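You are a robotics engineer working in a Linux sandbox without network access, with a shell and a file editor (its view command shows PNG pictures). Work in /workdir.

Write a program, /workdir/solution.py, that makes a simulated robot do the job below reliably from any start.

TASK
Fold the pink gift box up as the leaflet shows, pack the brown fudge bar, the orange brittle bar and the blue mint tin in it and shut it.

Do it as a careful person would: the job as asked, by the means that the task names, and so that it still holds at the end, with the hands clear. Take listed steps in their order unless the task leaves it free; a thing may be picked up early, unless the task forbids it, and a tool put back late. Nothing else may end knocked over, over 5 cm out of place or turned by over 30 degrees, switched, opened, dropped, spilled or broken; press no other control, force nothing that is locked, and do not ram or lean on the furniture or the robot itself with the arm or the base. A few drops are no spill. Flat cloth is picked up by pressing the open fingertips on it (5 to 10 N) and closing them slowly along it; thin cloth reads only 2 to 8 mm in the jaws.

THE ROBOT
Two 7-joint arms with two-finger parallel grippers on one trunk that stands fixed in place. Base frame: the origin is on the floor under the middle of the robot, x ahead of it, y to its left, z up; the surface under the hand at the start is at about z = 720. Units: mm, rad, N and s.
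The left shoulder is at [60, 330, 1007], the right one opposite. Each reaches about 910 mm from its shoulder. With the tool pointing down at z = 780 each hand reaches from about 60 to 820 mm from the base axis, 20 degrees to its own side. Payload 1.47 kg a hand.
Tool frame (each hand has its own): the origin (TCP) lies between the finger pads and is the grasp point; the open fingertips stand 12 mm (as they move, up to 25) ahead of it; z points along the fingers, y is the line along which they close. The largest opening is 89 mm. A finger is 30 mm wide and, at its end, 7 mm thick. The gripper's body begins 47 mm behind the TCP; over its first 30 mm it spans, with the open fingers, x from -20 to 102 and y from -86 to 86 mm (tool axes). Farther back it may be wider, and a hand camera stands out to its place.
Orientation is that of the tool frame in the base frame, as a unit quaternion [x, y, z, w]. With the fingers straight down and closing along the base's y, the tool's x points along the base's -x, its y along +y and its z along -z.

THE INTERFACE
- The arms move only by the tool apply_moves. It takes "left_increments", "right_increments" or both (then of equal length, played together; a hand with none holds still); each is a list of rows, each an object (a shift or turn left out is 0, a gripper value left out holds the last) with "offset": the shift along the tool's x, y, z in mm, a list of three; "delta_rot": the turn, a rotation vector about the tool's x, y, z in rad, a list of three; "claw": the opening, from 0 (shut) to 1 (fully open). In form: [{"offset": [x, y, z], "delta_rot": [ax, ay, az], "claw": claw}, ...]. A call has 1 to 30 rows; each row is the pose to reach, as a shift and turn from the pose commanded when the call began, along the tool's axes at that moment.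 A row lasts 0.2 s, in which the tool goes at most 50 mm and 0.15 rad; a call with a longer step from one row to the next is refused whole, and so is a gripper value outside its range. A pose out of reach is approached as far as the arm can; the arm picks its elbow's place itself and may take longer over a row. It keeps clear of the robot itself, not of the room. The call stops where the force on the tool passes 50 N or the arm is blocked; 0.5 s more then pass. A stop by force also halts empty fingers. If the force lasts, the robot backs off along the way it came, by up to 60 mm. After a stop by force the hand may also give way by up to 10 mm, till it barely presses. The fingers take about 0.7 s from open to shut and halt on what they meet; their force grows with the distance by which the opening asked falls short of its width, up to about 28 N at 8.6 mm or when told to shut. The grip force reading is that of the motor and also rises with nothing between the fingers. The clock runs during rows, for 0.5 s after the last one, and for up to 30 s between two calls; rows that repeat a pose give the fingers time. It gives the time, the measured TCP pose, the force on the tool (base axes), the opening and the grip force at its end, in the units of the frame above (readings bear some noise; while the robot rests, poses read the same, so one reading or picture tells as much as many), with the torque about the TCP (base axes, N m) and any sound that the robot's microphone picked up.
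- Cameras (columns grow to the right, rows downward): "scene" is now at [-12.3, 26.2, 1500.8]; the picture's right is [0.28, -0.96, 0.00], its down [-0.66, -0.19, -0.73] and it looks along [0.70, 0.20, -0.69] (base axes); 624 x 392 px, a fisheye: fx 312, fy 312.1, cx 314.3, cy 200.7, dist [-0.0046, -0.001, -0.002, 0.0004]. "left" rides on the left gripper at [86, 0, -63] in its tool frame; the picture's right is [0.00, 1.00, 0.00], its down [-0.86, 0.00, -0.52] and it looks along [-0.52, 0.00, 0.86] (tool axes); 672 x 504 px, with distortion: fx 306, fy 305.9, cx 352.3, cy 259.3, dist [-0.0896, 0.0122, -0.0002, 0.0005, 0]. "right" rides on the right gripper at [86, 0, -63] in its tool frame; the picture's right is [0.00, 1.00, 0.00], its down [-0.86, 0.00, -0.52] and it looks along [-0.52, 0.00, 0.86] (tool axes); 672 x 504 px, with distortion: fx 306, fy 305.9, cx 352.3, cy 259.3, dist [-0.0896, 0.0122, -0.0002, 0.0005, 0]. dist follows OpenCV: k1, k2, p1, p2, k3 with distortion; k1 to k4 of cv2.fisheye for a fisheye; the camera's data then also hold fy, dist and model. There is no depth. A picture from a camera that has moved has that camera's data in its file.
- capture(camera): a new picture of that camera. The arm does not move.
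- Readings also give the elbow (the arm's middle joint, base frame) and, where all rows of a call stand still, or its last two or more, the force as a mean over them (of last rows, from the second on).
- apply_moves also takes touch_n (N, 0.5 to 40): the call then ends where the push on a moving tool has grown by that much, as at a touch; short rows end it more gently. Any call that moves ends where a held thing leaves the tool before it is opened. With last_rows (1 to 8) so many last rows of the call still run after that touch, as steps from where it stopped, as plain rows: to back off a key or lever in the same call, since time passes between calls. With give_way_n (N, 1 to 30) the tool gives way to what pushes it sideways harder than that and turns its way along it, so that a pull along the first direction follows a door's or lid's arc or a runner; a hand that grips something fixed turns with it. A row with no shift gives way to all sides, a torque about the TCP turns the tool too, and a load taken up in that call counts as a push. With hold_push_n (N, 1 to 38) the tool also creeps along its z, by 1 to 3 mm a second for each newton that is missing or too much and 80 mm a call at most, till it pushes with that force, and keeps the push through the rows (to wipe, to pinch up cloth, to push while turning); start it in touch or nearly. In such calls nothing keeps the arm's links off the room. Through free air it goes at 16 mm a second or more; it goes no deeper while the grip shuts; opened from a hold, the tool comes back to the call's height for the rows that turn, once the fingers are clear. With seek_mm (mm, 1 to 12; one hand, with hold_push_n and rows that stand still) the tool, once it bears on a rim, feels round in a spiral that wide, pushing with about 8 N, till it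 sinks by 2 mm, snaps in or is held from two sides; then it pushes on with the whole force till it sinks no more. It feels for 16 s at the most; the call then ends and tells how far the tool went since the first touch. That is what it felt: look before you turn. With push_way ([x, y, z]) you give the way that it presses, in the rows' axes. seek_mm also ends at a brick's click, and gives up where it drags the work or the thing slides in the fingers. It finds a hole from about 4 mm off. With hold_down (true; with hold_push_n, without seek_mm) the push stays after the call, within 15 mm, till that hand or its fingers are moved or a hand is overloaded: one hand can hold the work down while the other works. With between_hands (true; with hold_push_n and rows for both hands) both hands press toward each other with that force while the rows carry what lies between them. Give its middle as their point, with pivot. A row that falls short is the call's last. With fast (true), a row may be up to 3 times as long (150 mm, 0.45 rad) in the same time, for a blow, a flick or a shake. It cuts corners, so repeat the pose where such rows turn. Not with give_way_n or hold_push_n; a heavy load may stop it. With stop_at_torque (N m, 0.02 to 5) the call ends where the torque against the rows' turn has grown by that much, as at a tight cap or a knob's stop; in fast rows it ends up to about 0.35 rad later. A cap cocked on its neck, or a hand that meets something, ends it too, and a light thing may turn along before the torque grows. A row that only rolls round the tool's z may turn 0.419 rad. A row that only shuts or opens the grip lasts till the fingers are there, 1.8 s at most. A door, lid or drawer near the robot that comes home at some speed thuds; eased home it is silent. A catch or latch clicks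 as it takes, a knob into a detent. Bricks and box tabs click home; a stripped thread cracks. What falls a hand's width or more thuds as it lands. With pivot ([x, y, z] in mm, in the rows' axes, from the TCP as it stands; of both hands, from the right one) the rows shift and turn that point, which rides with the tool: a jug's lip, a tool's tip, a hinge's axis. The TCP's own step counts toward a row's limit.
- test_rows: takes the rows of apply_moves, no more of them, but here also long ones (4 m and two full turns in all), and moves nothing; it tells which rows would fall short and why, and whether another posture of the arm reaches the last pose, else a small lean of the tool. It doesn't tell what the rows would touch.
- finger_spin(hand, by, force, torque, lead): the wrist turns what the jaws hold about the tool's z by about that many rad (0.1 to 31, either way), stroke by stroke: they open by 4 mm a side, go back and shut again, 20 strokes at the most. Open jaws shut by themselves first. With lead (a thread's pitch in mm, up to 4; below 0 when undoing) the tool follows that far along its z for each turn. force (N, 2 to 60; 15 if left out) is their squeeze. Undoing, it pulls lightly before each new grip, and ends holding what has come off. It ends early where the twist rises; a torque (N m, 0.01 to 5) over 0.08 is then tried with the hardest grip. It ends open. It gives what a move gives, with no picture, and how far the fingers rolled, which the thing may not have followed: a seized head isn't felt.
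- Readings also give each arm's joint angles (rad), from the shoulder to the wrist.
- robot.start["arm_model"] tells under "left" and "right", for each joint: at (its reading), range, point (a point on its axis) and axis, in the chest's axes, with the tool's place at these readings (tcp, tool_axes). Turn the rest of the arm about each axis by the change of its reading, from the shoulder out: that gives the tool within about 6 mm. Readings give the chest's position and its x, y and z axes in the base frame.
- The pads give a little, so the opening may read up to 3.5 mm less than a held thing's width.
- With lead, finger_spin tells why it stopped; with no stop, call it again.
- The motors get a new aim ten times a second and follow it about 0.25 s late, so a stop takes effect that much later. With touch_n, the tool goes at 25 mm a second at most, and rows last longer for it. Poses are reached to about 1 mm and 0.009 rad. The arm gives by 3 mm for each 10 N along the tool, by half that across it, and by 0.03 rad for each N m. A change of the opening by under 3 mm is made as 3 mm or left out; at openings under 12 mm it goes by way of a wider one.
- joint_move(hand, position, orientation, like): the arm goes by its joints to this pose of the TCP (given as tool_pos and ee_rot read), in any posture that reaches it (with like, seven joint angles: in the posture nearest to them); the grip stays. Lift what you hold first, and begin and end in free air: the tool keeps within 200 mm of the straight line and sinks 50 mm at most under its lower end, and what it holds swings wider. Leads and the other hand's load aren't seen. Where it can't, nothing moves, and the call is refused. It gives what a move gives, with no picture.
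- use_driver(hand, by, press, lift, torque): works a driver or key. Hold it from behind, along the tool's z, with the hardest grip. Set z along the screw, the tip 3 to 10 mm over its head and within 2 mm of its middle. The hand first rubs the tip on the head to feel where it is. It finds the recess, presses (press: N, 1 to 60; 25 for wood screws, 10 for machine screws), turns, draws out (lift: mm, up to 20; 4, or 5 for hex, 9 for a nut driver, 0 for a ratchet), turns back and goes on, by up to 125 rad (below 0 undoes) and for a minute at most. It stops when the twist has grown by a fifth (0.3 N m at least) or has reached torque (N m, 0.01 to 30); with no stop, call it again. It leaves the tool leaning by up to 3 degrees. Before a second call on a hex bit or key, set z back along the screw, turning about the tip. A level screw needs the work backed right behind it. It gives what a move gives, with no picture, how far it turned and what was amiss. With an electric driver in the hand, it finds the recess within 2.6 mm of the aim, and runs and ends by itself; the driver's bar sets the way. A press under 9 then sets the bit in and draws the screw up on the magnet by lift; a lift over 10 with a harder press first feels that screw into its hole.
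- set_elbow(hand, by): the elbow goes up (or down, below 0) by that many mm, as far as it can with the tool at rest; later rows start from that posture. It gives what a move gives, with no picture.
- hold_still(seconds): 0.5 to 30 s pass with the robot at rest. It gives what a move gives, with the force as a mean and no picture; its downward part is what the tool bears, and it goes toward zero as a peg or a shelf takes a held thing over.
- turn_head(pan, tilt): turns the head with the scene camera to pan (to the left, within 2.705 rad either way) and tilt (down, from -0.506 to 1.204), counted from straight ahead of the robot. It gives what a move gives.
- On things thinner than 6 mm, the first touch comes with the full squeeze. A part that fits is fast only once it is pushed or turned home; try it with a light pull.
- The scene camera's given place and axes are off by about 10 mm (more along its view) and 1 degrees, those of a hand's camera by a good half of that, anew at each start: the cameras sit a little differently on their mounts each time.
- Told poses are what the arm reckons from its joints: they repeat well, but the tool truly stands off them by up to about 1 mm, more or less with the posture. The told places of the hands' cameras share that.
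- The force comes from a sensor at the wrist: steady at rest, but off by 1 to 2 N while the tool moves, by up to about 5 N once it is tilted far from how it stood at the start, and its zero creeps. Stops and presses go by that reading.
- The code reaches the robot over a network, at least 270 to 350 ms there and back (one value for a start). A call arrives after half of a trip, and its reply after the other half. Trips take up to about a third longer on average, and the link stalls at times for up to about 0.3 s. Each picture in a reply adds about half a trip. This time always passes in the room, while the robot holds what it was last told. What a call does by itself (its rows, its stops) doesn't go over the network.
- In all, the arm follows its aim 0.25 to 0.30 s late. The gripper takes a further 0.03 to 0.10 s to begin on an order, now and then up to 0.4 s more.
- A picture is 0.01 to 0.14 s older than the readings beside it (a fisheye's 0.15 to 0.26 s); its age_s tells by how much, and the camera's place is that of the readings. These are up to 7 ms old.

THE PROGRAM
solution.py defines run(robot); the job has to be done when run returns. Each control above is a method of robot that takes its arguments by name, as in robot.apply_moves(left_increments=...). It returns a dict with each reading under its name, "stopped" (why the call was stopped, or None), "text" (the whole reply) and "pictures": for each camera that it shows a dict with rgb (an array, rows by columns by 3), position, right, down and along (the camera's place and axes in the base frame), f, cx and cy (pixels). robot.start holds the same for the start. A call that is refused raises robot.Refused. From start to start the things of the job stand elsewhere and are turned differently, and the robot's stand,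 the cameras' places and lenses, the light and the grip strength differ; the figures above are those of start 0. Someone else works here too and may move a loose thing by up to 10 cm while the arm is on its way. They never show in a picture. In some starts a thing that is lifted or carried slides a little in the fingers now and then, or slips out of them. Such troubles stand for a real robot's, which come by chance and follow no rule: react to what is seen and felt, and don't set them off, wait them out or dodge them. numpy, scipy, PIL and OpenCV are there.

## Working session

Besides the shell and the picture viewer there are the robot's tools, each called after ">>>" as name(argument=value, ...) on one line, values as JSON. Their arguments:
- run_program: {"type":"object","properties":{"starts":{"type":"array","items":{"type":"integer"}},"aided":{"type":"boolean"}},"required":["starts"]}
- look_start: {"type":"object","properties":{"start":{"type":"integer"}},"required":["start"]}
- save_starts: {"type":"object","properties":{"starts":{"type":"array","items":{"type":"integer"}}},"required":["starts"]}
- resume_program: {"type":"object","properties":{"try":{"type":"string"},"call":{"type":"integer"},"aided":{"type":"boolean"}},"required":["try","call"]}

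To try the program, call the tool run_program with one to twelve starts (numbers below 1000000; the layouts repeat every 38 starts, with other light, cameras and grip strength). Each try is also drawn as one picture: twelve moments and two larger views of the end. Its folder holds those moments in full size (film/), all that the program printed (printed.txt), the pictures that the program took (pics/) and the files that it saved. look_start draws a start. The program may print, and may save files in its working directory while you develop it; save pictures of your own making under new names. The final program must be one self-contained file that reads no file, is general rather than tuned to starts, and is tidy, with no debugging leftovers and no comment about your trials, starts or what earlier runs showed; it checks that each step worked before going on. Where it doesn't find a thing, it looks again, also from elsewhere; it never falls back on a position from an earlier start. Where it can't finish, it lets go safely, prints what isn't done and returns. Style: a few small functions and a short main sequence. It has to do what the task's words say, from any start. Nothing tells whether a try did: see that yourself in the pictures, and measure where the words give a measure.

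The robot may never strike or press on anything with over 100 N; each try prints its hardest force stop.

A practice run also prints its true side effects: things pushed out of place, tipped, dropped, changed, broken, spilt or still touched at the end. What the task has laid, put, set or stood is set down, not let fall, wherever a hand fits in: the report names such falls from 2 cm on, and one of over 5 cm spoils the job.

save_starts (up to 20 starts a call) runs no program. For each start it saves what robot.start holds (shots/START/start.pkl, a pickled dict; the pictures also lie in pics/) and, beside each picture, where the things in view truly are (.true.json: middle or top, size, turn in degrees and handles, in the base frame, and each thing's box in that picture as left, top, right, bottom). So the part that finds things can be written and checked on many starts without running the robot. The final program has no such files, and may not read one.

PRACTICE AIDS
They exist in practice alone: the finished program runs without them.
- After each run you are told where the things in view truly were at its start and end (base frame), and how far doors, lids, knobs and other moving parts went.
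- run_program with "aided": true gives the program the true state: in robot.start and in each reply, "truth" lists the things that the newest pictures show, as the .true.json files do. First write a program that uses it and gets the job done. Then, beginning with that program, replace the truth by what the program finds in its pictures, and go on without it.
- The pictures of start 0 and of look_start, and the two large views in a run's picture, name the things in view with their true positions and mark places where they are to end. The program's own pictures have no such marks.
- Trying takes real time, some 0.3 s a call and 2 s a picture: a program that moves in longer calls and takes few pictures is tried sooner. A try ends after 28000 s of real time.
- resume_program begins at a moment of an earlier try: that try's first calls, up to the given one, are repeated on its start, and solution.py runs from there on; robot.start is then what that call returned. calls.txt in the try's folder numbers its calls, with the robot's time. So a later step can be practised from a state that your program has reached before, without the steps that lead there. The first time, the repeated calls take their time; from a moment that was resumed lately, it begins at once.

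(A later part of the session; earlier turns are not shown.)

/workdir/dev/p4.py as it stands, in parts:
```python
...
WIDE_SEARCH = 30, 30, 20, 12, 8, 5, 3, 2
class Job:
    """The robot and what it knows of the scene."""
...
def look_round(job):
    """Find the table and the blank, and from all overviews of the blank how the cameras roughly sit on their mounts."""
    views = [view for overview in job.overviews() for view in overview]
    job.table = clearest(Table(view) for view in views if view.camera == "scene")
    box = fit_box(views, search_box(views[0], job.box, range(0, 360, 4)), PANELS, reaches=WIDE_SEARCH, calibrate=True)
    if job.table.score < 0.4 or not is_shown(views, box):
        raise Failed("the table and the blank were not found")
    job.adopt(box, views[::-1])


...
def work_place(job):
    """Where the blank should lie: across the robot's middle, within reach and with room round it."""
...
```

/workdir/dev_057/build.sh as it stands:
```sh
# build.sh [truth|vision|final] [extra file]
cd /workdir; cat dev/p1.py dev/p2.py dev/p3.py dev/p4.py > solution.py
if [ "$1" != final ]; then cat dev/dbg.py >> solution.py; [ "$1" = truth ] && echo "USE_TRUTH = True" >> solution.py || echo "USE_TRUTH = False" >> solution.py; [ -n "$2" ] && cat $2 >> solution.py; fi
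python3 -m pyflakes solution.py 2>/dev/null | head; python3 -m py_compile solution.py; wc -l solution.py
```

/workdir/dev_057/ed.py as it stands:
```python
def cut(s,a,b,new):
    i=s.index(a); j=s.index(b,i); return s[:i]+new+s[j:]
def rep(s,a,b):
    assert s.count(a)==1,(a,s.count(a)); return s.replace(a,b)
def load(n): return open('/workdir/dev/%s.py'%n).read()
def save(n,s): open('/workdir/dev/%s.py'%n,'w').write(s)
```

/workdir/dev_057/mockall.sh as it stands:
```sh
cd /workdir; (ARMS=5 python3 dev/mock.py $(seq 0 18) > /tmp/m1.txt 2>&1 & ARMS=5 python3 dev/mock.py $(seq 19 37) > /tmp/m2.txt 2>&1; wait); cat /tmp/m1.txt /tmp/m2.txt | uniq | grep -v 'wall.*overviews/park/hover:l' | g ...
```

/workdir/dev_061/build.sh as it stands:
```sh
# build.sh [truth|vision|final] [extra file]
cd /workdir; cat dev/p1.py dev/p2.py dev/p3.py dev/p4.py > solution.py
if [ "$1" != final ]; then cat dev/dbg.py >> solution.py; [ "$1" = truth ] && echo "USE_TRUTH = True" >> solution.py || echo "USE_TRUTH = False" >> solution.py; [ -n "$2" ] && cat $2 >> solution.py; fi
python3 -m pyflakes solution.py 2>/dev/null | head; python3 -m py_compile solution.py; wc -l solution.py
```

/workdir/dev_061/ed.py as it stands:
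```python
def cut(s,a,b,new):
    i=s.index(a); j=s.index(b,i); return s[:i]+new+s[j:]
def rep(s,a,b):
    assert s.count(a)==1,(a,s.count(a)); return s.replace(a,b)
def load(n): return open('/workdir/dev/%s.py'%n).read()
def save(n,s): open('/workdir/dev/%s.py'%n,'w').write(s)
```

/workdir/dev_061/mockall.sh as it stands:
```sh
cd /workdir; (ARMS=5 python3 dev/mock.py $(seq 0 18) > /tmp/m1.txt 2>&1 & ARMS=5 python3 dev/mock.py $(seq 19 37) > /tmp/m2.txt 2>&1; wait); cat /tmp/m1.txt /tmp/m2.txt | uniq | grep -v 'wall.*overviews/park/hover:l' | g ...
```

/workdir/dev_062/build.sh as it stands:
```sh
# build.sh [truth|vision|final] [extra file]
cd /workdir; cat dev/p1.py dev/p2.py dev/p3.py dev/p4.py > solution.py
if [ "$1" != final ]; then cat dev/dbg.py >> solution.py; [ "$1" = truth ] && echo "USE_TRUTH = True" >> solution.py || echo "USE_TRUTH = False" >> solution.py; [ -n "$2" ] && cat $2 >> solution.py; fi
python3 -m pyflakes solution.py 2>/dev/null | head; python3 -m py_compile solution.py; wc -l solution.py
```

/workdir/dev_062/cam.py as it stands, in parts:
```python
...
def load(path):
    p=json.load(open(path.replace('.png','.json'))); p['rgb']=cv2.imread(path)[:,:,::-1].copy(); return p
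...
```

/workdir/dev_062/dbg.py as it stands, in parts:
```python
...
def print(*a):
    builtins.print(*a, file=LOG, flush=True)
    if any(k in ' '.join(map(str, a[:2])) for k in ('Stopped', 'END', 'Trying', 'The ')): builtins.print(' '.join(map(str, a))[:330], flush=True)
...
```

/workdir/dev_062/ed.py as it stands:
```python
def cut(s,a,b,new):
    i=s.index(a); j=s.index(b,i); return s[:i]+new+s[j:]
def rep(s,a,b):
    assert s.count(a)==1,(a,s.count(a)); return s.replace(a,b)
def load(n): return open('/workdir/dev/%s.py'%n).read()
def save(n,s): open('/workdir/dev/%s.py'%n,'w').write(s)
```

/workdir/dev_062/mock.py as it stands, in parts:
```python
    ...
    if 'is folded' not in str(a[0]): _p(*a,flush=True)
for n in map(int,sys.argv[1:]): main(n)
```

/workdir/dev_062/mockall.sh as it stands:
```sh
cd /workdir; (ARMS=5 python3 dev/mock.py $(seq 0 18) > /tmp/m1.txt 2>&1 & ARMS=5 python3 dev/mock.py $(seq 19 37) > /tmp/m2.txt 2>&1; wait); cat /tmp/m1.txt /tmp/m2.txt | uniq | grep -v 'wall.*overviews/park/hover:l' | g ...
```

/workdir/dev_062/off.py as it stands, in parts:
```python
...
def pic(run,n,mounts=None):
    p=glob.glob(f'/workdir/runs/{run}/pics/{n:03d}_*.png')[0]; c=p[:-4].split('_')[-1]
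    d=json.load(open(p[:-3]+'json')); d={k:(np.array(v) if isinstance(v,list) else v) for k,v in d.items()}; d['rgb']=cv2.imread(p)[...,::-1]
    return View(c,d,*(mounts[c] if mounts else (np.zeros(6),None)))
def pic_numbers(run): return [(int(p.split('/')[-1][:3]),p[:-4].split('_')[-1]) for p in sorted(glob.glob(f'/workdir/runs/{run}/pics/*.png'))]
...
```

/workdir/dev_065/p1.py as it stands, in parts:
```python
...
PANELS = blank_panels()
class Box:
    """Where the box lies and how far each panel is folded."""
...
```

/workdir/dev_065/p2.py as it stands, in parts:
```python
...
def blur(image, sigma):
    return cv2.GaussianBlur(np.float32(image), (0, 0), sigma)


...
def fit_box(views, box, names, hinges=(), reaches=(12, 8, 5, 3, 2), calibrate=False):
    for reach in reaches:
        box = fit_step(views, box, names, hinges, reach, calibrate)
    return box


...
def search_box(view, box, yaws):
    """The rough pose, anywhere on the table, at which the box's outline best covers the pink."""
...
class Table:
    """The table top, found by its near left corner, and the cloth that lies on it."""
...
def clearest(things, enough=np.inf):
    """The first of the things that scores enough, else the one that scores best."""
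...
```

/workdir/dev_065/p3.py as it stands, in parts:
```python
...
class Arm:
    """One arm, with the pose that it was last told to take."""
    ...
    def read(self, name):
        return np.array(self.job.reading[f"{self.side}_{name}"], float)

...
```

```bash
cd /workdir && sed 's/^for n in map(int,sys.argv\[1:\]): main(n)/work_place=lambda job: Box(*eval(os.environ["WP"]))\nfor n in map(int,sys.argv[1:]): main(n)/' dev/mock.py > dev/mockwp.py && WP="471,-141,172" ARMS=50 python3 dev/mockwp.py 33 | cut -c1-200; WP="460,-160,172" ARMS=50 python3 dev/mockwp.py 33 | cut -c1-200;  ARMS=50 python3 dev/mock.py 33 0 | cut -c1-200; grep -h -o -- '-> [-0-9,]*' /tmp/m1.txt /tmp/m2.txt | tr '\n' ' '
```

```text
33 532,-515,-37 -> 471,-154,173 r:f0[-0.0]>690,-140 r:b0[-0.2]>650,-20 r:m0[-0.4]>760,-230 rS-50(-0.3) rD170(-0.5) rS-50(-0.4) rS-50(-0.5) rD170(-0.2) r:f0[-0.1] r:b0[0.0] r:m0[-0.1] t=1110 pics=118
      lay_ready arms 49 survey/hover:l
      fold_sides arms 33 crease/drive/drive/move:r
      fold_ears arms 13 sweep_ears/drive/move:r
      fold_front arms 8 fold/roll_front/drive/drive/move:l
      fold_front lim -11 fold/__enter__/holding/press/push/drive/move:r
      fold_lid_edges arms 32 crease/drive/drive/move:r
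      pack_sweets arms 44 pack_next/spread_bars/spread_bars/descend/glide/drive/move:l
33 532,-515,-37 -> 459,-159,173 r:f0[-0.1]>700,-210 r:b0[-0.2]>670,-90 r:m20[0.0]>820,-380 rS-50(-0.3) rD170(-0.5) rS-50(-0.4) rS-50(-0.5) rD168(-0.2) r:f0[-0.1] r:b0[-0.0] r:m-20[0.4] t=1111 pics=118
      lay_ready arms 37 survey/hover:l
      fold_sides arms 33 crease/drive/drive/move:r
      fold_ears arms 13 sweep_ears/drive/move:r
      fold_front arms 9 fold/roll_front/drive/drive/move:l
      fold_front lim -18 fold/__enter__/holding/press/push/drive/move:r
      fold_lid_edges arms 32 crease/drive/drive/move:r
      pack_sweets arms 31 pack_next/spread_bars/spread_bars/descend/glide/drive/move:l
33 532,-515,-37 -> 487,-99,173 r:f0[-0.0]>710,-200 r:b0[-0.5]>310,-550 r:m20[0.1]>840,-300 rS-50(-0.3) rD170(-0.4) rS-50(-0.4) rS-50(-0.5) rD170(-0.2) rD51(-0.1) r:f0[-0.1] r:b-20[0.4] r:m20[0.5] t=11
      fold_sides arms 33 crease/drive/drive/move:r
      fold_ears arms 13 sweep_ears/drive/move:r
      fold_front arms 8 fold/roll_front/drive/drive/move:l
      fold_lid_edges arms 32 crease/drive/drive/move:r
0 578,-157,162 -> 530,-20,-180 l:f0[0.1]>320,50 r:b0[-0.1]>330,-110 rS18(-0.3) rD154(-0.0) l:f0[0.1] r:b0[0.0] r:m20[0.4] t=988 pics=108
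      fold_sides arms 33 crease/drive/drive/move:r
      fold_ears arms 13 sweep_ears/drive/move:r
      fold_front arms 8 fold/roll_front/drive/drive/move:l
      fold_lid_edges arms 32 crease/drive/drive/move:r
-> 530,-20,-180 -> 530,-20,-180 -> 527,20,-3 -> 530,-20,-180 -> 530,-20,-180 -> 536,-23,-180 -> 530,-20,-180 -> 530,20,0 -> 532,-20,176 -> 530,20,0 -> 530,-20,-180 -> 536,12,0 -> 530,-20,-180 -> 531,-23,-180 -> 530,20,0 -> 533,-20,175 -> 520,-20,5 -> 530,-20,-180 -> 530,-19,-180 -> 530,-20,-180 -> 528,-18,0 -> 530,-20,-180 -> 520,-10,0 -> 518,-16,0 -> 520,80,5 -> 530,10,0 -> 530,-20,-180 -> 520,-50,10 -> 521,-22,5 -> 520,0,0 -> 530,-20,-180 -> 520,0,0 -> 527,-20,-176 -> 487,-99,173 -> 530,20,1 -> 530,-20,-180 -> 530,-20,-180 -> 532,-20,176 
```

```bash
cd /workdir && cat > dev/twp.py <<'E'
exec(open('/workdir/dev/off.py').read())
LAY=pickle.load(open('/workdir/dev/layouts.pkl','rb'))
ims=[]
for run in sys.argv[1:]:
    N=[x for x in pic_numbers(run) if x[0]>0]; n=int(run.split('start')[1])%38
    views=[pic(run,k) for k,c in N[2:11]]
    job=Job.__new__(Job); job.reading=pickle.load(open(f'/workdir/shots/{n}/start.pkl','rb')); job.arms=[Arm(job,s) for s in ('left','right')]
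    T=[Table(v) for v in views if v.camera=='scene']
    job.table=clearest(T)
    job.box=fit_box(views, search_box(views[0], Box(0,0,0), range(0, 360, 4)), PANELS, reaches=WIDE_SEARCH, calibrate=True)
    b=work_place(job); print(run,[(t.corner[:2].round(),t.yaw,round(t.score,2)) for t in T],'goal',b.origin[:2],b.yaw)
    T=[Table(v) for v in views if v.camera=='scene']; job.table=clearest(T)
    b=work_place(job); print('   calibrated',[(t.corner[:2].round(),t.yaw,round(t.score,2)) for t in T],'goal',b.origin[:2],b.yaw)
E
python3 dev/twp.py 065_start147 062_start109 048_start71 065_start138 065_start141 | sed 's/array//g; s/np.float64//g; s/np.float32//g'
```

```text
065_start147 [(([304.,  84.]), (-7.0), (0.74)), (([310.,  89.]), (-8.0), (0.63)), (([309.,  84.]), (-7.0), (0.71))] goal [ 470. -130.] 170
   calibrated [(([308., 105.]), (-6.0), (0.75)), (([308., 105.]), (-6.0), (0.66)), (([308., 105.]), (-6.0), (0.72))] goal [ 490. -110.] 170
062_start109 [(([302., 100.]), (-5.0), (0.71)), (([308., 105.]), (-6.0), (0.64)), (([307., 105.]), (-5.0), (0.74))] goal [ 500. -100.] 175
   calibrated [(([308., 105.]), (-6.0), (0.73)), (([308., 105.]), (-6.0), (0.65)), (([308., 105.]), (-6.0), (0.77))] goal [ 490. -110.] 170
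048_start71 [(([313., 105.]), (-6.0), (0.78)), (([313., 105.]), (-6.0), (0.78))] goal [ 490. -110.] 170
   calibrated [(([308., 100.]), (-6.0), (0.79)), (([308., 100.]), (-6.0), (0.79))] goal [ 490. -110.] 170
065_start138 [(([177., 277.]), (40.0), (0.8)), (([177., 277.]), (40.0), (0.76)), (([177., 277.]), (40.0), (0.8))] goal [520.  80.] 5
   calibrated [(([177., 280.]), (41.0), (0.8)), (([177., 280.]), (41.0), (0.75)), (([177., 280.]), (41.0), (0.82))] goal [520.  80.] 5
065_start141 [(([293., 240.]), (-6.0), (0.77)), (([299., 244.]), (-7.0), (0.79)), (([293., 245.]), (-6.0), (0.82))] goal [510. -50.] 10
   calibrated [(([298., 240.]), (-6.0), (0.75)), (([298., 245.]), (-6.0), (0.79)), (([298., 245.]), (-6.0), (0.81))] goal [510. -50.] 10
```

```bash
cd /workdir && python3 - <<'E'
exec(open('dev/ed.py').read())
s=load('p4')
a='''    job.table = clearest(Table(view) for view in views if view.camera == "scene")
'''
b='''    box = fit_box(views, search_box(views[0], job.box, range(0, 360, 4)), PANELS, reaches=WIDE_SEARCH, calibrate=True)
'''
s=rep(s,a+b,b+a)
save('p4',s)
E
cat > dev/twp.py <<'E'
exec(open('/workdir/dev/off.py').read())
for run in sys.argv[1:]:
    N=[x for x in pic_numbers(run) if x[0]>0]; n=int(run.split('start')[1])%38
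    views=[pic(run,k) for k,c in N[2:11]]
    job=Job.__new__(Job); job.reading=pickle.load(open(f'/workdir/shots/{n}/start.pkl','rb')); job.arms=[Arm(job,s) for s in ('left','right')]
    t0=job.table=clearest(Table(v) for v in views if v.camera=='scene')
    job.box=fit_box(views, search_box(views[0], Box(0,0,0), range(0, 360, 4)), PANELS, reaches=WIDE_SEARCH, calibrate=True)
    a=work_place(job); t=job.table=clearest(Table(v) for v in views if v.camera=='scene'); b=work_place(job)
    print('%2d'%n,run,t0.corner[:2].round(),t.corner[:2].round(),t.yaw,'%.2f %.2f'%(t0.score,t.score),a.origin[:2],a.yaw,b.origin[:2],b.yaw,flush=True)
E
cd runs; (python3 ../dev/twp.py 057_* 061_* > /tmp/a.txt & python3 ../dev/twp.py 062_* 065_* > /tmp/b.txt; wait); sort -n /tmp/a.txt /tmp/b.txt
```

```text
 0 057_start76 [205. 268.] [220. 298.] 4.0 0.83 0.82 [530. -20.] 180 [530. -20.] 180
 0 065_start114 [220. 294.] [225. 304.] 3.0 0.75 0.75 [530. -20.] 180 [530. -20.] 180
 1 057_start77 [353. 290.] [353. 280.] -6.0 0.76 0.75 [530. -20.] 180 [530. -20.] 180
 1 065_start115 [374. 269.] [348. 275.] -6.0 0.78 0.77 [530. -20.] 180 [530. -20.] 180
 2 057_start78 [240. 330.] [235. 305.] 0.0 0.76 0.75 [530.  20.] 0 [530.  20.] 0
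 2 065_start116 [235. 315.] [235. 310.] 0.0 0.84 0.84 [530.  20.] 0 [530.  20.] 0
 3 057_start79 [240. 315.] [230. 319.] 2.0 0.84 0.84 [530. -20.] 180 [530. -20.] 180
 4 057_start80 [245. 234.] [240. 235.] 1.0 0.80 0.83 [530. -20.] 180 [530. -20.] 180
 4 065_start118 [225. 234.] [240. 235.] 1.0 0.85 0.85 [530. -20.] 180 [530. -20.] 180
 5 057_start81 [190. 323.] [185. 307.] 6.0 0.71 0.72 [530. -20.] 180 [530. -20.] 180
 6 057_start82 [225. 313.] [210. 308.] 4.0 0.78 0.80 [530. -20.] 180 [530. -20.] 180
 7 057_start83 [305. 339.] [305. 319.] 3.0 0.75 0.75 [530.  20.] 0 [530.  20.] 0
 8 057_start84 [280. 289.] [295. 314.] 3.0 0.74 0.76 [530. -20.] 180 [530. -20.] 180
 8 065_start122 [280. 304.] [295. 314.] 3.0 0.77 0.76 [530. -20.] 180 [530. -20.] 180
 9 057_start85 [280. 354.] [280. 334.] 3.0 0.78 0.77 [530.  20.] 0 [530.  20.] 0
10 057_start86 [341. 255.] [331. 275.] -3.0 0.72 0.71 [530. -20.] 180 [530. -20.] 180
11 057_start87 [270. 353.] [260. 352.] 6.0 0.77 0.76 [530.  20.] 0 [530.  20.] 0
12 061_start88 [246. 185.] [266. 210.] -3.0 0.80 0.82 [530. -20.] 180 [530. -20.] 180
13 061_start89 [260. 287.] [265. 293.] 5.0 0.69 0.69 [530. -20.] 180 [530. -20.] 180
14 061_start90 [211. 286.] [226. 296.] 7.0 0.76 0.73 [530.  20.] 0 [530.  20.] 0
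15 061_start91 [302. 255.] [298. 250.] -6.0 0.81 0.83 [530. -20.] 180 [530. -20.] 180
16 061_start92 [300. 240.] [290. 270.] 1.0 0.78 0.79 [510. -40.] 5 [520. -10.] 0
17 061_start93 [255. 269.] [250. 259.] 3.0 0.78 0.78 [530. -20.] 180 [530. -20.] 180
18 061_start94 [284. 229.] [304. 224.] -7.0 0.79 0.78 [530. -20.] 180 [530. -20.] 180
19 061_start95 [210. 322.] [205. 317.] 6.0 0.74 0.74 [530. -20.] 180 [530. -20.] 180
20 061_start96 [280. 325.] [266. 310.] -2.0 0.74 0.73 [530.  20.] 0 [530.  20.] 0
20 065_start134 [256. 295.] [265. 305.] -1.0 0.82 0.81 [520.   0.] 0 [530.  20.] 0
21 061_start97 [210. 290.] [210. 280.] 0.0 0.78 0.79 [530. -20.] 180 [530. -20.] 180
22 061_start98 [311. 275.] [316. 295.] -3.0 0.76 0.75 [520. -20.] 5 [520.   0.] 0
23 061_start99 [255. 270.] [250. 280.] 0.0 0.80 0.80 [520. -20.] 5 [520.   0.] 0
24 062_start100 [166. 282.] [177. 280.] 41.0 0.78 0.79 [520.  80.] 5 [520.  80.] 5
24 065_start138 [177. 277.] [177. 280.] 41.0 0.80 0.82 [520.  80.] 5 [520.  80.] 5
25 062_start101 [196. 241.] [201. 251.] 7.0 0.81 0.80 [520.   0.] 0 [530.  10.] 0
26 062_start102 [255. 215.] [260. 215.] 1.0 0.79 0.80 [530. -20.] 180 [530. -20.] 180
27 062_start103 [294. 234.] [298. 240.] -6.0 0.78 0.77 [520. -60.] 15 [500. -60.] 5
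27 065_start141 [293. 245.] [298. 245.] -6.0 0.82 0.81 [510. -50.] 10 [510. -50.] 10
28 062_start104 [242. 265.] [237. 275.] -4.0 0.74 0.73 [530. -30.] 10 [520. -30.] 5
29 062_start105 [327. 260.] [328. 280.] -6.0 0.75 0.76 [520. -30.] 10 [520. -20.] 5
29 065_start143 [328. 280.] [327. 280.] -5.0 0.76 0.75 [520. -20.] 5 [520. -20.] 5
30 062_start106 [275. 319.] [285. 314.] 3.0 0.66 0.67 [530. -20.] 180 [530. -20.] 180
31 062_start107 [265. 270.] [265. 290.] 0.0 0.77 0.76 [520. -10.] 0 [530.  10.] 0
32 062_start108 [256. 245.] [250. 245.] -1.0 0.83 0.84 [530. -20.] 180 [530. -20.] 180
33 062_start109 [307. 105.] [308. 105.] -6.0 0.74 0.77 [ 500. -100.] 175 [ 490. -110.] 170
33 065_start147 [304.  84.] [308. 105.] -6.0 0.74 0.75 [ 470. -130.] 170 [ 490. -110.] 170
34 062_start110 [290. 324.] [275. 324.] 2.0 0.73 0.73 [530.  20.] 0 [530.  20.] 0
35 062_start111 [215. 304.] [215. 309.] 2.0 0.67 0.66 [530. -20.] 180 [530. -20.] 180
36 065_start112 [205. 322.] [186. 331.] 7.0 0.74 0.75 [530. -20.] 180 [530. -20.] 180
37 065_start113 [200. 304.] [210. 304.] 2.0 0.80 0.81 [530. -20.] 180 [530. -20.] 180
```

```bash
cd /workdir && bash dev/mockall.sh && bash dev/build.sh final && mkdir -p dev_066 && cp dev/p?.py dev_066/
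```

```text
3 604,-110,132 -> 530,-20,-180 l:f0[-0.0]>340,100 r:m20[0.2]>830,-290 rS48(-0.2) rD157(-0.0) l:f0[0.0] r:b0[0.3] r:m20[0.4] t=988 pics=108
      lay_ready wall -6 find_box/overviews/park/park/hover:l
6 534,-152,-158 -> 530,-20,-180 rS-22(-0.3) rD137(-0.0) r:f0[0.2] l:b0[0.0] r:m0[-0.0] t=921 pics=100
      lay_ready wall 3 find_box/overviews/park/park/hover:l
11 546,-45,-70 -> 536,12,0 r:b0[-0.2]>420,-270 rS50(0.0) rS20(-0.2) rD170(0.3) l:f0[0.0] r:b0[-0.1] r:m-20[0.6] t=984 pics=106
      pack_sweets wall 12 pack_next/carry/carry/pick_up/hover:r
18 589,-183,-63 -> 530,-19,-180 r:f0[-0.2]>430,-380 rS-50(-0.1) rS-50(0.3) rD137(-0.0) rS-17(-0.2) rD29(-0.0) r:f0[-0.2] r:b0[-0.1] r:m20[0.3] t=1040 pics=110
   sink 25 to 795 ['carry', 'carry', 'bring']
19 536,-222,102 -> 530,-20,-180 l:f0[0.4]>320,80 l:b20[1.9]>380,180 rS50(-0.0) rS28(-0.0) rD153(-0.1) l:f0[0.1] l:b0[-0.0] r:m35[0.9] t=1019 pics=110
      lay_ready wall -23 find_box/overviews/park/park/hover:l
23 507,-195,-45 -> 518,-16,0 l:f0[-0.0]>320,200 rS45(-0.1) rD170(0.0) l:f0[-0.0] r:b0[0.1] r:m-20[0.5] t=958 pics=104
      lay_ready wall 11 find_box/overviews/park/park/hover:l
32 626,-96,-176 -> 527,-20,-176 r:f0[-0.0]>340,-120 rD125(-0.0) r:f0[0.0] r:b0[-0.1] r:m20[0.3] t=941 pics=102
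      lay_ready wall 12 find_box/overviews/park/park/hover:l
24 647,259,26 -> 520,80,5 l:f0[-0.1]>340,300 r:b0[0.0]>650,-110 lS-21(-0.4) lD170(-0.2) lD65(-0.0) l:f0[-0.1] r:b-20[0.9] l:m35[0.9] t=1007 pics=110
33 532,-515,-37 -> 487,-99,173 r:f0[-0.0]>710,-200 r:b0[-0.5]>310,-550 r:m20[0.1]>840,-300 rS-50(-0.3) rD170(-0.4) rS-50(-0.4) rS-50(-0.5) rD170(-0.2) rD51(-0.1) r:f0[-0.1] r:b-20[0.4] r:m20[0.5] t=1141 pics=120
1643 solution.py
```

>>> run_program(starts=[185,117,119,120,121,123,124,125,126,127,128,129])

```text
start 185: the program ran to its end; ended at 2021 s after 907 calls; force stops 0; side effects: none; picture: runs/066_start185/film.png
truly, at the start (base frame, mm): pink gift box middle [532.0, -515.0, 721.0], turned -37.0 degrees; brown fudge bar middle [334.0, -277.0, 728.0], turned 3.0 degrees; pink gift box inside top [533.0, -514.0, 723.0], turned -37.0 degrees; orange brittle bar middle [324.0, -433.0, 728.0], turned 172.0 degrees; blue mint tin middle [734.0, -469.0, 728.0], turned 101.0 degrees; pink gift box left front ear middle [405.0, -517.0, 721.0], turned to -0.0 degrees (shut 90.0, open 0.0); pink gift box left side middle [451.0, -455.0, 721.0], turned to -0.0 degrees (shut 90.0, open 0.0); pink gift box wall top middle [473.0, -595.0, 721.0], turned to -0.0 degrees (shut 90.0, open 0.0); pink gift box front wall middle [487.0, -576.0, 721.0], turned to -0.0 degrees (shut 90.0, open 0.0); pink gift box inner wall middle [459.0, -613.0, 721.0], turned to 0.0 degrees (shut 90.0, open 0.0); pink gift box left back ear middle [497.0, -394.0, 721.0], turned to 0.0 degrees (shut 90.0, open 0.0); pink gift box back wall middle [578.0, -454.0, 721.0], turned to 0.0 degrees (shut 90.0, open 0.0); pink gift box right front ear middle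 [567.0, -638.0, 721.0], turned to -0.0 degrees (shut 90.0, open 0.0); pink gift box right side middle [613.0, -576.0, 721.0], turned to -0.0 degrees (shut 90.0, open 0.0); pink gift box left lid wing middle [549.0, -341.0, 721.0], turned to 0.0 degrees (shut 90.0, open 0.0); pink gift box lid middle [621.0, -397.0, 721.0], turned to 0.0 degrees (shut 90.0, open 0.0)
truly, at the end (base frame, mm): pink gift box inside top [514.0, -126.0, 723.0], turned 168.0 degrees; pink gift box back wall middle [502.0, -181.0, 741.0], turned to 86.8 degrees (shut 90.0, open 0.0); pink gift box lid middle [513.0, -131.0, 760.0], turned to 93.8 degrees (shut 90.0, open 0.0); pink gift box right lid wing middle [438.0, -113.0, 746.0], turned to 92.4 degrees (shut 90.0, open 0.0); pink gift box right side middle [434.0, -108.0, 741.0], turned to 90.8 degrees (shut 90.0, open 0.0); pink gift box wall top middle [525.0, -72.0, 761.0], turned to 80.8 degrees (shut 90.0, open 0.0); pink gift box lid flap middle [523.0, -80.0, 744.0], turned to 85.5 degrees (shut 90.0, open 0.0); pink gift box inner wall middle [524.0, -75.0, 742.0], turned to 98.0 degrees (shut 90.0, open 0.0); pink gift box left side middle [594.0, -140.0, 741.0], turned to 90.9 degrees (shut 90.0, open 0.0); pink gift box front wall middle [525.0, -68.0, 741.0], turned to 89.3 degrees (shut 90.0, open 0.0)
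truly, parts that move: pink gift box left front ear turns from 90 (shut) to 0 (open) degrees: -0 at the start, -77 to 154.6 on the way, 89.5 at the end; pink gift box left side turns from 90 (shut) to 0 (open) degrees: -0 at the start, -0 to 160 on the way, 90.9 at the end; pink gift box wall top turns from 90 (shut) to 0 (open) degrees: -0 at the start, -0 to 98.6 on the way, 80.8 at the end; pink gift box front wall turns from 90 (shut) to 0 (open) degrees: -0 at the start, -0 to 90.8 on the way, 89.3 at the end; pink gift box inner wall turns from 90 (shut) to 0 (open) degrees: 0 at the start, 0 to 108.3 on the way, 98 at the end; pink gift box left back ear turns from 90 (shut) to 0 (open) degrees: 0 at the start, -76.9 to 153.6 on the way, 89.3 at the end; pink gift box back wall turns from 90 (shut) to 0 (open) degrees: 0 at the start, -0.3 to 91 on the way, 86.8 at the end; pink gift box right front ear turns from 90 (shut) to 0 (open) degrees: -0 at the start, -72.5 to 152.6 on the way, 89.5 at the end
Trying again to lay the blank ready: the brittle bar is not under the hand
Trying again to lay the blank ready: stopped (right hand): the held thing left the tool; the commanded pose is now the measured one
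The box is folded, packed and shut.

start 117: the program ran to its end; ended at 1212 s after 564 calls; force stops 0; side effects: none; picture: runs/066_start117/film.png
truly, at the start (base frame, mm): pink gift box middle [604.0, -110.0, 721.0], turned 132.0 degrees; brown fudge bar middle [419.0, 67.0, 728.0], turned -34.0 degrees; pink gift box inside top [603.0, -111.0, 723.0], turned 132.0 degrees; orange brittle bar middle [328.0, -175.0, 728.0], turned 127.0 degrees; blue mint tin middle [739.0, -332.0, 728.0], turned -68.0 degrees; pink gift box lid flap middle [445.0, -252.0, 721.0], turned to 0.0 degrees (shut 90.0, open 0.0); pink gift box lid middle [494.0, -208.0, 721.0], turned to 0.0 degrees (shut 90.0, open 0.0); pink gift box left lid wing middle [553.0, -277.0, 721.0], turned to 0.0 degrees (shut 90.0, open 0.0); pink gift box right lid wing middle [432.0, -141.0, 721.0], turned to 0.0 degrees (shut 90.0, open 0.0); pink gift box right side middle [537.0, -34.0, 721.0], turned to -0.0 degrees (shut 90.0, open 0.0); pink gift box right front ear middle [595.0, 17.0, 721.0], turned to -0.0 degrees (shut 90.0, open 0.0); pink gift box back wall middle [547.0, -160.0, 721.0], turned to 0.0 degrees (shut 90.0, open 0.0); pink gift box right back ear middle [481.0, -85.0, 721.0], turned to 0.0 degrees (shut 90.0, open 0.0); pink gift box left back ear middle [615.0, -235.0, 721.0], turned to 0.0 degrees (shut 90.0, open 0.0); pink gift box front wall middle [661.0, -59.0, 721.0], turned to -0.0 degrees (shut 90.0, open 0.0); pink gift box wall top middle [678.0, -44.0, 721.0], turned to -0.0 degrees (shut 90.0, open 0.0)
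truly, at the end (base frame, mm): pink gift box inside top [535.0, -27.0, 723.0], turned -180.0 degrees; pink gift box back wall middle [536.0, -83.0, 741.0], turned to 86.8 degrees (shut 90.0, open 0.0); pink gift box right lid wing middle [459.0, -31.0, 746.0], turned to 93.0 degrees (shut 90.0, open 0.0); pink gift box right side middle [454.0, -26.0, 741.0], turned to 90.8 degrees (shut 90.0, open 0.0); pink gift box lid middle [535.0, -33.0, 760.0], turned to 93.7 degrees (shut 90.0, open 0.0); pink gift box wall top middle [535.0, 28.0, 761.0], turned to 80.8 degrees (shut 90.0, open 0.0); pink gift box front wall middle [535.0, 31.0, 741.0], turned to 89.3 degrees (shut 90.0, open 0.0); pink gift box inner wall middle [535.0, 24.0, 742.0], turned to 98.0 degrees (shut 90.0, open 0.0); pink gift box lid flap middle [535.0, 19.0, 744.0], turned to 85.6 degrees (shut 90.0, open 0.0)
truly, parts that move: pink gift box lid flap turns from 90 (shut) to 0 (open) degrees: 0 at the start, 0 to 115.3 on the way, 85.6 at the end; pink gift box lid turns from 90 (shut) to 0 (open) degrees: 0 at the start, 0 to 93.7 on the way, 93.7 at the end; pink gift box left lid wing turns from 90 (shut) to 0 (open) degrees: 0 at the start, 0 to 169.3 on the way, 99.8 at the end; pink gift box right lid wing turns from 90 (shut) to 0 (open) degrees: 0 at the start, 0 to 157.5 on the way, 93 at the end; pink gift box right side turns from 90 (shut) to 0 (open) degrees: -0 at the start, -0 to 158.7 on the way, 90.8 at the end; pink gift box right front ear turns from 90 (shut) to 0 (open) degrees: -0 at the start, -73.1 to 154.8 on the way, 89.5 at the end; pink gift box back wall turns from 90 (shut) to 0 (open) degrees: 0 at the start, -0.3 to 91 on the way, 86.8 at the end; pink gift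 box right back ear turns from 90 (shut) to 0 (open) degrees: 0 at the start, -73 to 153.1 on the way, 89.3 at the end
The box is folded, packed and shut.

start 119: the program ran to its end; ended at 1199 s after 541 calls; force stops 0; side effects: none; picture: runs/066_start119/film.png
truly, at the start (base frame, mm): pink gift box middle [646.0, -85.0, 721.0], turned 131.0 degrees; brown fudge bar middle [362.0, 25.0, 728.0], turned 74.0 degrees; pink gift box inside top [644.0, -86.0, 723.0], turned 131.0 degrees; orange brittle bar middle [355.0, -175.0, 728.0], turned 106.0 degrees; blue mint tin middle [734.0, -267.0, 728.0], turned -145.0 degrees; pink gift box right back ear middle [522.0, -59.0, 721.0], turned to 0.0 degrees (shut 90.0, open 0.0); pink gift box right side middle [579.0, -9.0, 721.0], turned to -0.0 degrees (shut 90.0, open 0.0); pink gift box right lid wing middle [473.0, -116.0, 721.0], turned to 0.0 degrees (shut 90.0, open 0.0); pink gift box lid flap middle [485.0, -226.0, 721.0], turned to 0.0 degrees (shut 90.0, open 0.0); pink gift box right front ear middle [637.0, 42.0, 721.0], turned to -0.0 degrees (shut 90.0, open 0.0); pink gift box lid middle [535.0, -182.0, 721.0], turned to 0.0 degrees (shut 90.0, open 0.0); pink gift box left lid wing middle [594.0, -252.0, 721.0], turned to 0.0 degrees (shut 90.0, open 0.0); pink gift box back wall middle [588.0, -135.0, 721.0], turned to 0.0 degrees (shut 90.0, open 0.0); pink gift box front wall middle [703.0, -34.0, 721.0], turned to -0.0 degrees (shut 90.0, open 0.0); pink gift box wall top middle [720.0, -19.0, 721.0], turned to -0.0 degrees (shut 90.0, open 0.0); pink gift box left back ear middle [656.0, -210.0, 721.0], turned to 0.0 degrees (shut 90.0, open 0.0)
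truly, at the end (base frame, mm): pink gift box inside top [549.0, -24.0, 723.0], turned 176.0 degrees; pink gift box back wall middle [545.0, -80.0, 741.0], turned to 86.8 degrees (shut 90.0, open 0.0); pink gift box right lid wing middle [473.0, -21.0, 747.0], turned to 95.2 degrees (shut 90.0, open 0.0); pink gift box wall top middle [553.0, 31.0, 761.0], turned to 80.8 degrees (shut 90.0, open 0.0); pink gift box lid middle [548.0, -29.0, 760.0], turned to 93.2 degrees (shut 90.0, open 0.0); pink gift box right side middle [468.0, -16.0, 741.0], turned to 90.8 degrees (shut 90.0, open 0.0); pink gift box front wall middle [553.0, 35.0, 741.0], turned to 89.3 degrees (shut 90.0, open 0.0); pink gift box inner wall middle [552.0, 28.0, 742.0], turned to 98.0 degrees (shut 90.0, open 0.0); pink gift box lid flap middle [552.0, 23.0, 745.0], turned to 86.1 degrees (shut 90.0, open 0.0)
truly, parts that move: pink gift box right back ear turns from 90 (shut) to 0 (open) degrees: 0 at the start, -73 to 155.2 on the way, 89.3 at the end; pink gift box right side turns from 90 (shut) to 0 (open) degrees: -0 at the start, -0 to 158.7 on the way, 90.8 at the end; pink gift box right lid wing turns from 90 (shut) to 0 (open) degrees: 0 at the start, 0 to 160.4 on the way, 95.2 at the end; pink gift box lid flap turns from 90 (shut) to 0 (open) degrees: 0 at the start, 0 to 114.6 on the way, 86.1 at the end; pink gift box right front ear turns from 90 (shut) to 0 (open) degrees: -0 at the start, -73.1 to 154.8 on the way, 89.5 at the end; pink gift box lid turns from 90 (shut) to 0 (open) degrees: 0 at the start, 0 to 93.2 on the way, 93.2 at the end; pink gift box left lid wing turns from 90 (shut) to 0 (open) degrees: 0 at the start, 0 to 171.2 on the way, 101.1 at the end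; pink gift box back wall turns from 90 (shut) to 0 (open) degrees: 0 at the start, -0.3 to 91 on the way, 86.8 at the end
Trying again to lay the blank ready: stopped (right hand): the held thing left the tool; the commanded pose is now the measured one
The box is folded, packed and shut.

start 120: the program ran to its end; ended at 1134 s after 526 calls; force stops 0; side effects: none; picture: runs/066_start120/film.png
truly, at the start (base frame, mm): pink gift box middle [534.0, -152.0, 721.0], turned -158.0 degrees; brown fudge bar middle [309.0, -142.0, 728.0], turned 179.0 degrees; pink gift box inside top [535.0, -154.0, 723.0], turned -158.0 degrees; orange brittle bar middle [354.0, 132.0, 728.0], turned -30.0 degrees; blue mint tin middle [736.0, -186.0, 728.0], turned 14.0 degrees; pink gift box right back ear middle [469.0, -260.0, 721.0], turned to 0.0 degrees (shut 90.0, open 0.0); pink gift box right lid wing middle [505.0, -325.0, 721.0], turned to 0.0 degrees (shut 90.0, open 0.0); pink gift box right side middle [440.0, -190.0, 721.0], turned to -0.0 degrees (shut 90.0, open 0.0); pink gift box lid middle [589.0, -289.0, 721.0], turned to 0.0 degrees (shut 90.0, open 0.0); pink gift box back wall middle [563.0, -223.0, 721.0], turned to 0.0 degrees (shut 90.0, open 0.0); pink gift box inner wall middle [489.0, -39.0, 721.0], turned to 0.0 degrees (shut 90.0, open 0.0); pink gift box lid flap middle [614.0, -351.0, 721.0], turned to 0.0 degrees (shut 90.0, open 0.0); pink gift box wall top middle [498.0, -60.0, 721.0], turned to -0.0 degrees (shut 90.0, open 0.0); pink gift box right front ear middle [412.0, -118.0, 722.0], turned to -0.0 degrees (shut 90.0, open 0.0); pink gift box front wall middle [506.0, -81.0, 721.0], turned to -0.0 degrees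 (shut 90.0, open 0.0); pink gift box left front ear middle [599.0, -43.0, 722.0], turned to -0.0 degrees (shut 90.0, open 0.0)
truly, at the end (base frame, mm): pink gift box inside top [540.0, -27.0, 723.0], turned -176.0 degrees; pink gift box right lid wing middle [464.0, -36.0, 746.0], turned to 93.1 degrees (shut 90.0, open 0.0); pink gift box back wall middle [544.0, -83.0, 741.0], turned to 86.8 degrees (shut 90.0, open 0.0); pink gift box right side middle [458.0, -32.0, 741.0], turned to 90.7 degrees (shut 90.0, open 0.0); pink gift box lid middle [540.0, -33.0, 760.0], turned to 93.4 degrees (shut 90.0, open 0.0); pink gift box wall top middle [535.0, 28.0, 761.0], turned to 80.8 degrees (shut 90.0, open 0.0); pink gift box front wall middle [535.0, 31.0, 741.0], turned to 89.3 degrees (shut 90.0, open 0.0); pink gift box inner wall middle [536.0, 24.0, 742.0], turned to 98.0 degrees (shut 90.0, open 0.0); pink gift box lid flap middle [536.0, 20.0, 745.0], turned to 85.9 degrees (shut 90.0, open 0.0)
truly, parts that move: pink gift box right back ear turns from 90 (shut) to 0 (open) degrees: 0 at the start, -72 to 153 on the way, 89.3 at the end; pink gift box right lid wing turns from 90 (shut) to 0 (open) degrees: 0 at the start, 0 to 158.2 on the way, 93.1 at the end; pink gift box right side turns from 90 (shut) to 0 (open) degrees: -0 at the start, -0 to 158.4 on the way, 90.7 at the end; pink gift box lid turns from 90 (shut) to 0 (open) degrees: 0 at the start, 0 to 93.4 on the way, 93.4 at the end; pink gift box back wall turns from 90 (shut) to 0 (open) degrees: 0 at the start, -0.3 to 91 on the way, 86.8 at the end; pink gift box inner wall turns from 90 (shut) to 0 (open) degrees: 0 at the start, -0.4 to 107.7 on the way, 98 at the end; pink gift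 box lid flap turns from 90 (shut) to 0 (open) degrees: 0 at the start, 0 to 114.4 on the way, 85.9 at the end; pink gift box wall top turns from 90 (shut) to 0 (open) degrees: -0 at the start, -0 to 98.4 on the way, 80.8 at the end
The box is folded, packed and shut.

start 121: the program ran to its end; ended at 1158 s after 527 calls; force stops 0; side effects: none; picture: runs/066_start121/film.png
truly, at the start (base frame, mm): pink gift box middle [588.0, -177.0, 721.0], turned -20.0 degrees; brown fudge bar middle [539.0, 102.0, 728.0], turned -35.0 degrees; pink gift box inside top [588.0, -175.0, 723.0], turned -20.0 degrees; orange brittle bar middle [429.0, -113.0, 728.0], turned -99.0 degrees; blue mint tin middle [828.0, -302.0, 728.0], turned 103.0 degrees; pink gift box left lid wing middle [553.0, -5.0, 721.0], turned to 0.0 degrees (shut 90.0, open 0.0); pink gift box left back ear middle [519.0, -71.0, 721.0], turned to 0.0 degrees (shut 90.0, open 0.0); pink gift box lid flap middle [660.0, 25.0, 721.0], turned to 0.0 degrees (shut 90.0, open 0.0); pink gift box lid middle [638.0, -38.0, 721.0], turned to 0.0 degrees (shut 90.0, open 0.0); pink gift box left side middle [493.0, -142.0, 721.0], turned to -0.0 degrees (shut 90.0, open 0.0); pink gift box left front ear middle [467.0, -215.0, 721.0], turned to -0.0 degrees (shut 90.0, open 0.0); pink gift box back wall middle [614.0, -105.0, 721.0], turned to 0.0 degrees (shut 90.0, open 0.0); pink gift box inner wall middle [546.0, -291.0, 721.0], turned to 0.0 degrees (shut 90.0, open 0.0); pink gift box wall top middle [554.0, -270.0, 721.0], turned to -0.0 degrees (shut 90.0, open 0.0); pink gift box front wall middle [562.0, -248.0, 721.0], turned to -0.0 degrees (shut 90.0, open 0.0);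 pink gift box right lid wing middle [724.0, -67.0, 721.0], turned to 0.0 degrees (shut 90.0, open 0.0)
truly, at the end (base frame, mm): pink gift box middle [548.0, 17.0, 721.0], turned -1.0 degrees; pink gift box back wall middle [549.0, 75.0, 741.0], turned to 86.7 degrees (shut 90.0, open 0.0); pink gift box left lid wing middle [472.0, 23.0, 747.0], turned to 93.8 degrees (shut 90.0, open 0.0); pink gift box wall top middle [547.0, -36.0, 761.0], turned to 80.8 degrees (shut 90.0, open 0.0); pink gift box left side middle [467.0, 19.0, 741.0], turned to 90.9 degrees (shut 90.0, open 0.0); pink gift box lid middle [548.0, 25.0, 761.0], turned to 92.7 degrees (shut 90.0, open 0.0); pink gift box front wall middle [547.0, -39.0, 741.0], turned to 89.3 degrees (shut 90.0, open 0.0); pink gift box lid flap middle [547.0, -28.0, 746.0], turned to 86.4 degrees (shut 90.0, open 0.0); pink gift box inner wall middle [547.0, -32.0, 742.0], turned to 98.0 degrees (shut 90.0, open 0.0)
truly, parts that move: pink gift box left lid wing turns from 90 (shut) to 0 (open) degrees: 0 at the start, 0 to 158.7 on the way, 93.8 at the end; pink gift box left back ear turns from 90 (shut) to 0 (open) degrees: 0 at the start, -73.6 to 154.4 on the way, 89.3 at the end; pink gift box lid flap turns from 90 (shut) to 0 (open) degrees: 0 at the start, 0 to 116.1 on the way, 86.4 at the end; pink gift box lid turns from 90 (shut) to 0 (open) degrees: 0 at the start, 0 to 92.7 on the way, 92.7 at the end; pink gift box left side turns from 90 (shut) to 0 (open) degrees: -0 at the start, -0 to 158.9 on the way, 90.9 at the end; pink gift box left front ear turns from 90 (shut) to 0 (open) degrees: -0 at the start, -73.7 to 156.8 on the way, 89.5 at the end; pink gift box back wall turns from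 90 (shut) to 0 (open) degrees: 0 at the start, -0.3 to 91 on the way, 86.7 at the end; pink gift box inner wall turns from 90 (shut) to 0 (open) degrees: 0 at the start, 0 to 109.1 on the way, 98 at the end
The box is folded, packed and shut.

start 123: the program ran to its end; ended at 1165 s after 532 calls; force stops 0; side effects: none; picture: runs/066_start123/film.png
truly, at the start (base frame, mm): pink gift box middle [500.0, 13.0, 721.0], turned -45.0 degrees; brown fudge bar middle [540.0, -174.0, 728.0], turned 5.0 degrees; pink gift box inside top [501.0, 15.0, 723.0], turned -45.0 degrees; orange brittle bar middle [380.0, -190.0, 728.0], turned -156.0 degrees; blue mint tin middle [710.0, -198.0, 728.0], turned 148.0 degrees; pink gift box inner wall middle [414.0, -72.0, 721.0], turned to 0.0 degrees (shut 90.0, open 0.0); pink gift box wall top middle [430.0, -56.0, 721.0], turned to -0.0 degrees (shut 90.0, open 0.0); pink gift box left side middle [429.0, 85.0, 721.0], turned to -0.0 degrees (shut 90.0, open 0.0); pink gift box left back ear middle [483.0, 138.0, 721.0], turned to 0.0 degrees (shut 90.0, open 0.0); pink gift box front wall middle [446.0, -40.0, 721.0], turned to -0.0 degrees (shut 90.0, open 0.0); pink gift box right front ear middle [516.0, -113.0, 721.0], turned to -0.0 degrees (shut 90.0, open 0.0); pink gift box left front ear middle [374.0, 31.0, 721.0], turned to -0.0 degrees (shut 90.0, open 0.0); pink gift box left lid wing middle [543.0, 183.0, 721.0], turned to 0.0 degrees (shut 90.0, open 0.0); pink gift box back wall middle [555.0, 67.0, 721.0], turned to 0.0 degrees (shut 90.0, open 0.0); pink gift box lid middle [605.0, 117.0, 721.0], turned to 0.0 degrees (shut 90.0, open 0.0); pink gift box right side middle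 [571.0, -59.0, 721.0], turned to -0.0 degrees (shut 90.0, open 0.0)
truly, at the end (base frame, mm): pink gift box inside top [553.0, 19.0, 723.0], turned -2.0 degrees; pink gift box back wall middle [555.0, 75.0, 741.0], turned to 86.8 degrees (shut 90.0, open 0.0); pink gift box left lid wing middle [478.0, 24.0, 746.0], turned to 95.2 degrees (shut 90.0, open 0.0); pink gift box wall top middle [551.0, -37.0, 761.0], turned to 80.8 degrees (shut 90.0, open 0.0); pink gift box left side middle [472.0, 19.0, 741.0], turned to 90.9 degrees (shut 90.0, open 0.0); pink gift box lid middle [553.0, 24.0, 760.0], turned to 93.4 degrees (shut 90.0, open 0.0); pink gift box front wall middle [551.0, -40.0, 741.0], turned to 89.3 degrees (shut 90.0, open 0.0); pink gift box inner wall middle [552.0, -33.0, 742.0], turned to 98.0 degrees (shut 90.0, open 0.0); pink gift box lid flap middle [552.0, -28.0, 745.0], turned to 85.9 degrees (shut 90.0, open 0.0)
truly, parts that move: pink gift box inner wall turns from 90 (shut) to 0 (open) degrees: 0 at the start, 0 to 108.4 on the way, 98 at the end; pink gift box wall top turns from 90 (shut) to 0 (open) degrees: -0 at the start, -0 to 98.6 on the way, 80.8 at the end; pink gift box left side turns from 90 (shut) to 0 (open) degrees: -0 at the start, -0 to 159.5 on the way, 90.9 at the end; pink gift box left back ear turns from 90 (shut) to 0 (open) degrees: 0 at the start, -75.6 to 156 on the way, 89.3 at the end; pink gift box front wall turns from 90 (shut) to 0 (open) degrees: -0 at the start, -0 to 90.8 on the way, 89.3 at the end; pink gift box right front ear turns from 90 (shut) to 0 (open) degrees: -0 at the start, -76.9 to 150.7 on the way, 89.5 at the end; pink gift box left front ear turns from 90 (shut) to 0 (open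) degrees: -0 at the start, -75.6 to 158.4 on the way, 89.5 at the end; pink gift box left lid wing turns from 90 (shut) to 0 (open) degrees: 0 at the start, 0 to 160.4 on the way, 95.2 at the end
The box is folded, packed and shut.

start 124: the program ran to its end; ended at 1441 s after 642 calls; force stops 0; side effects: none; picture: runs/066_start124/film.png
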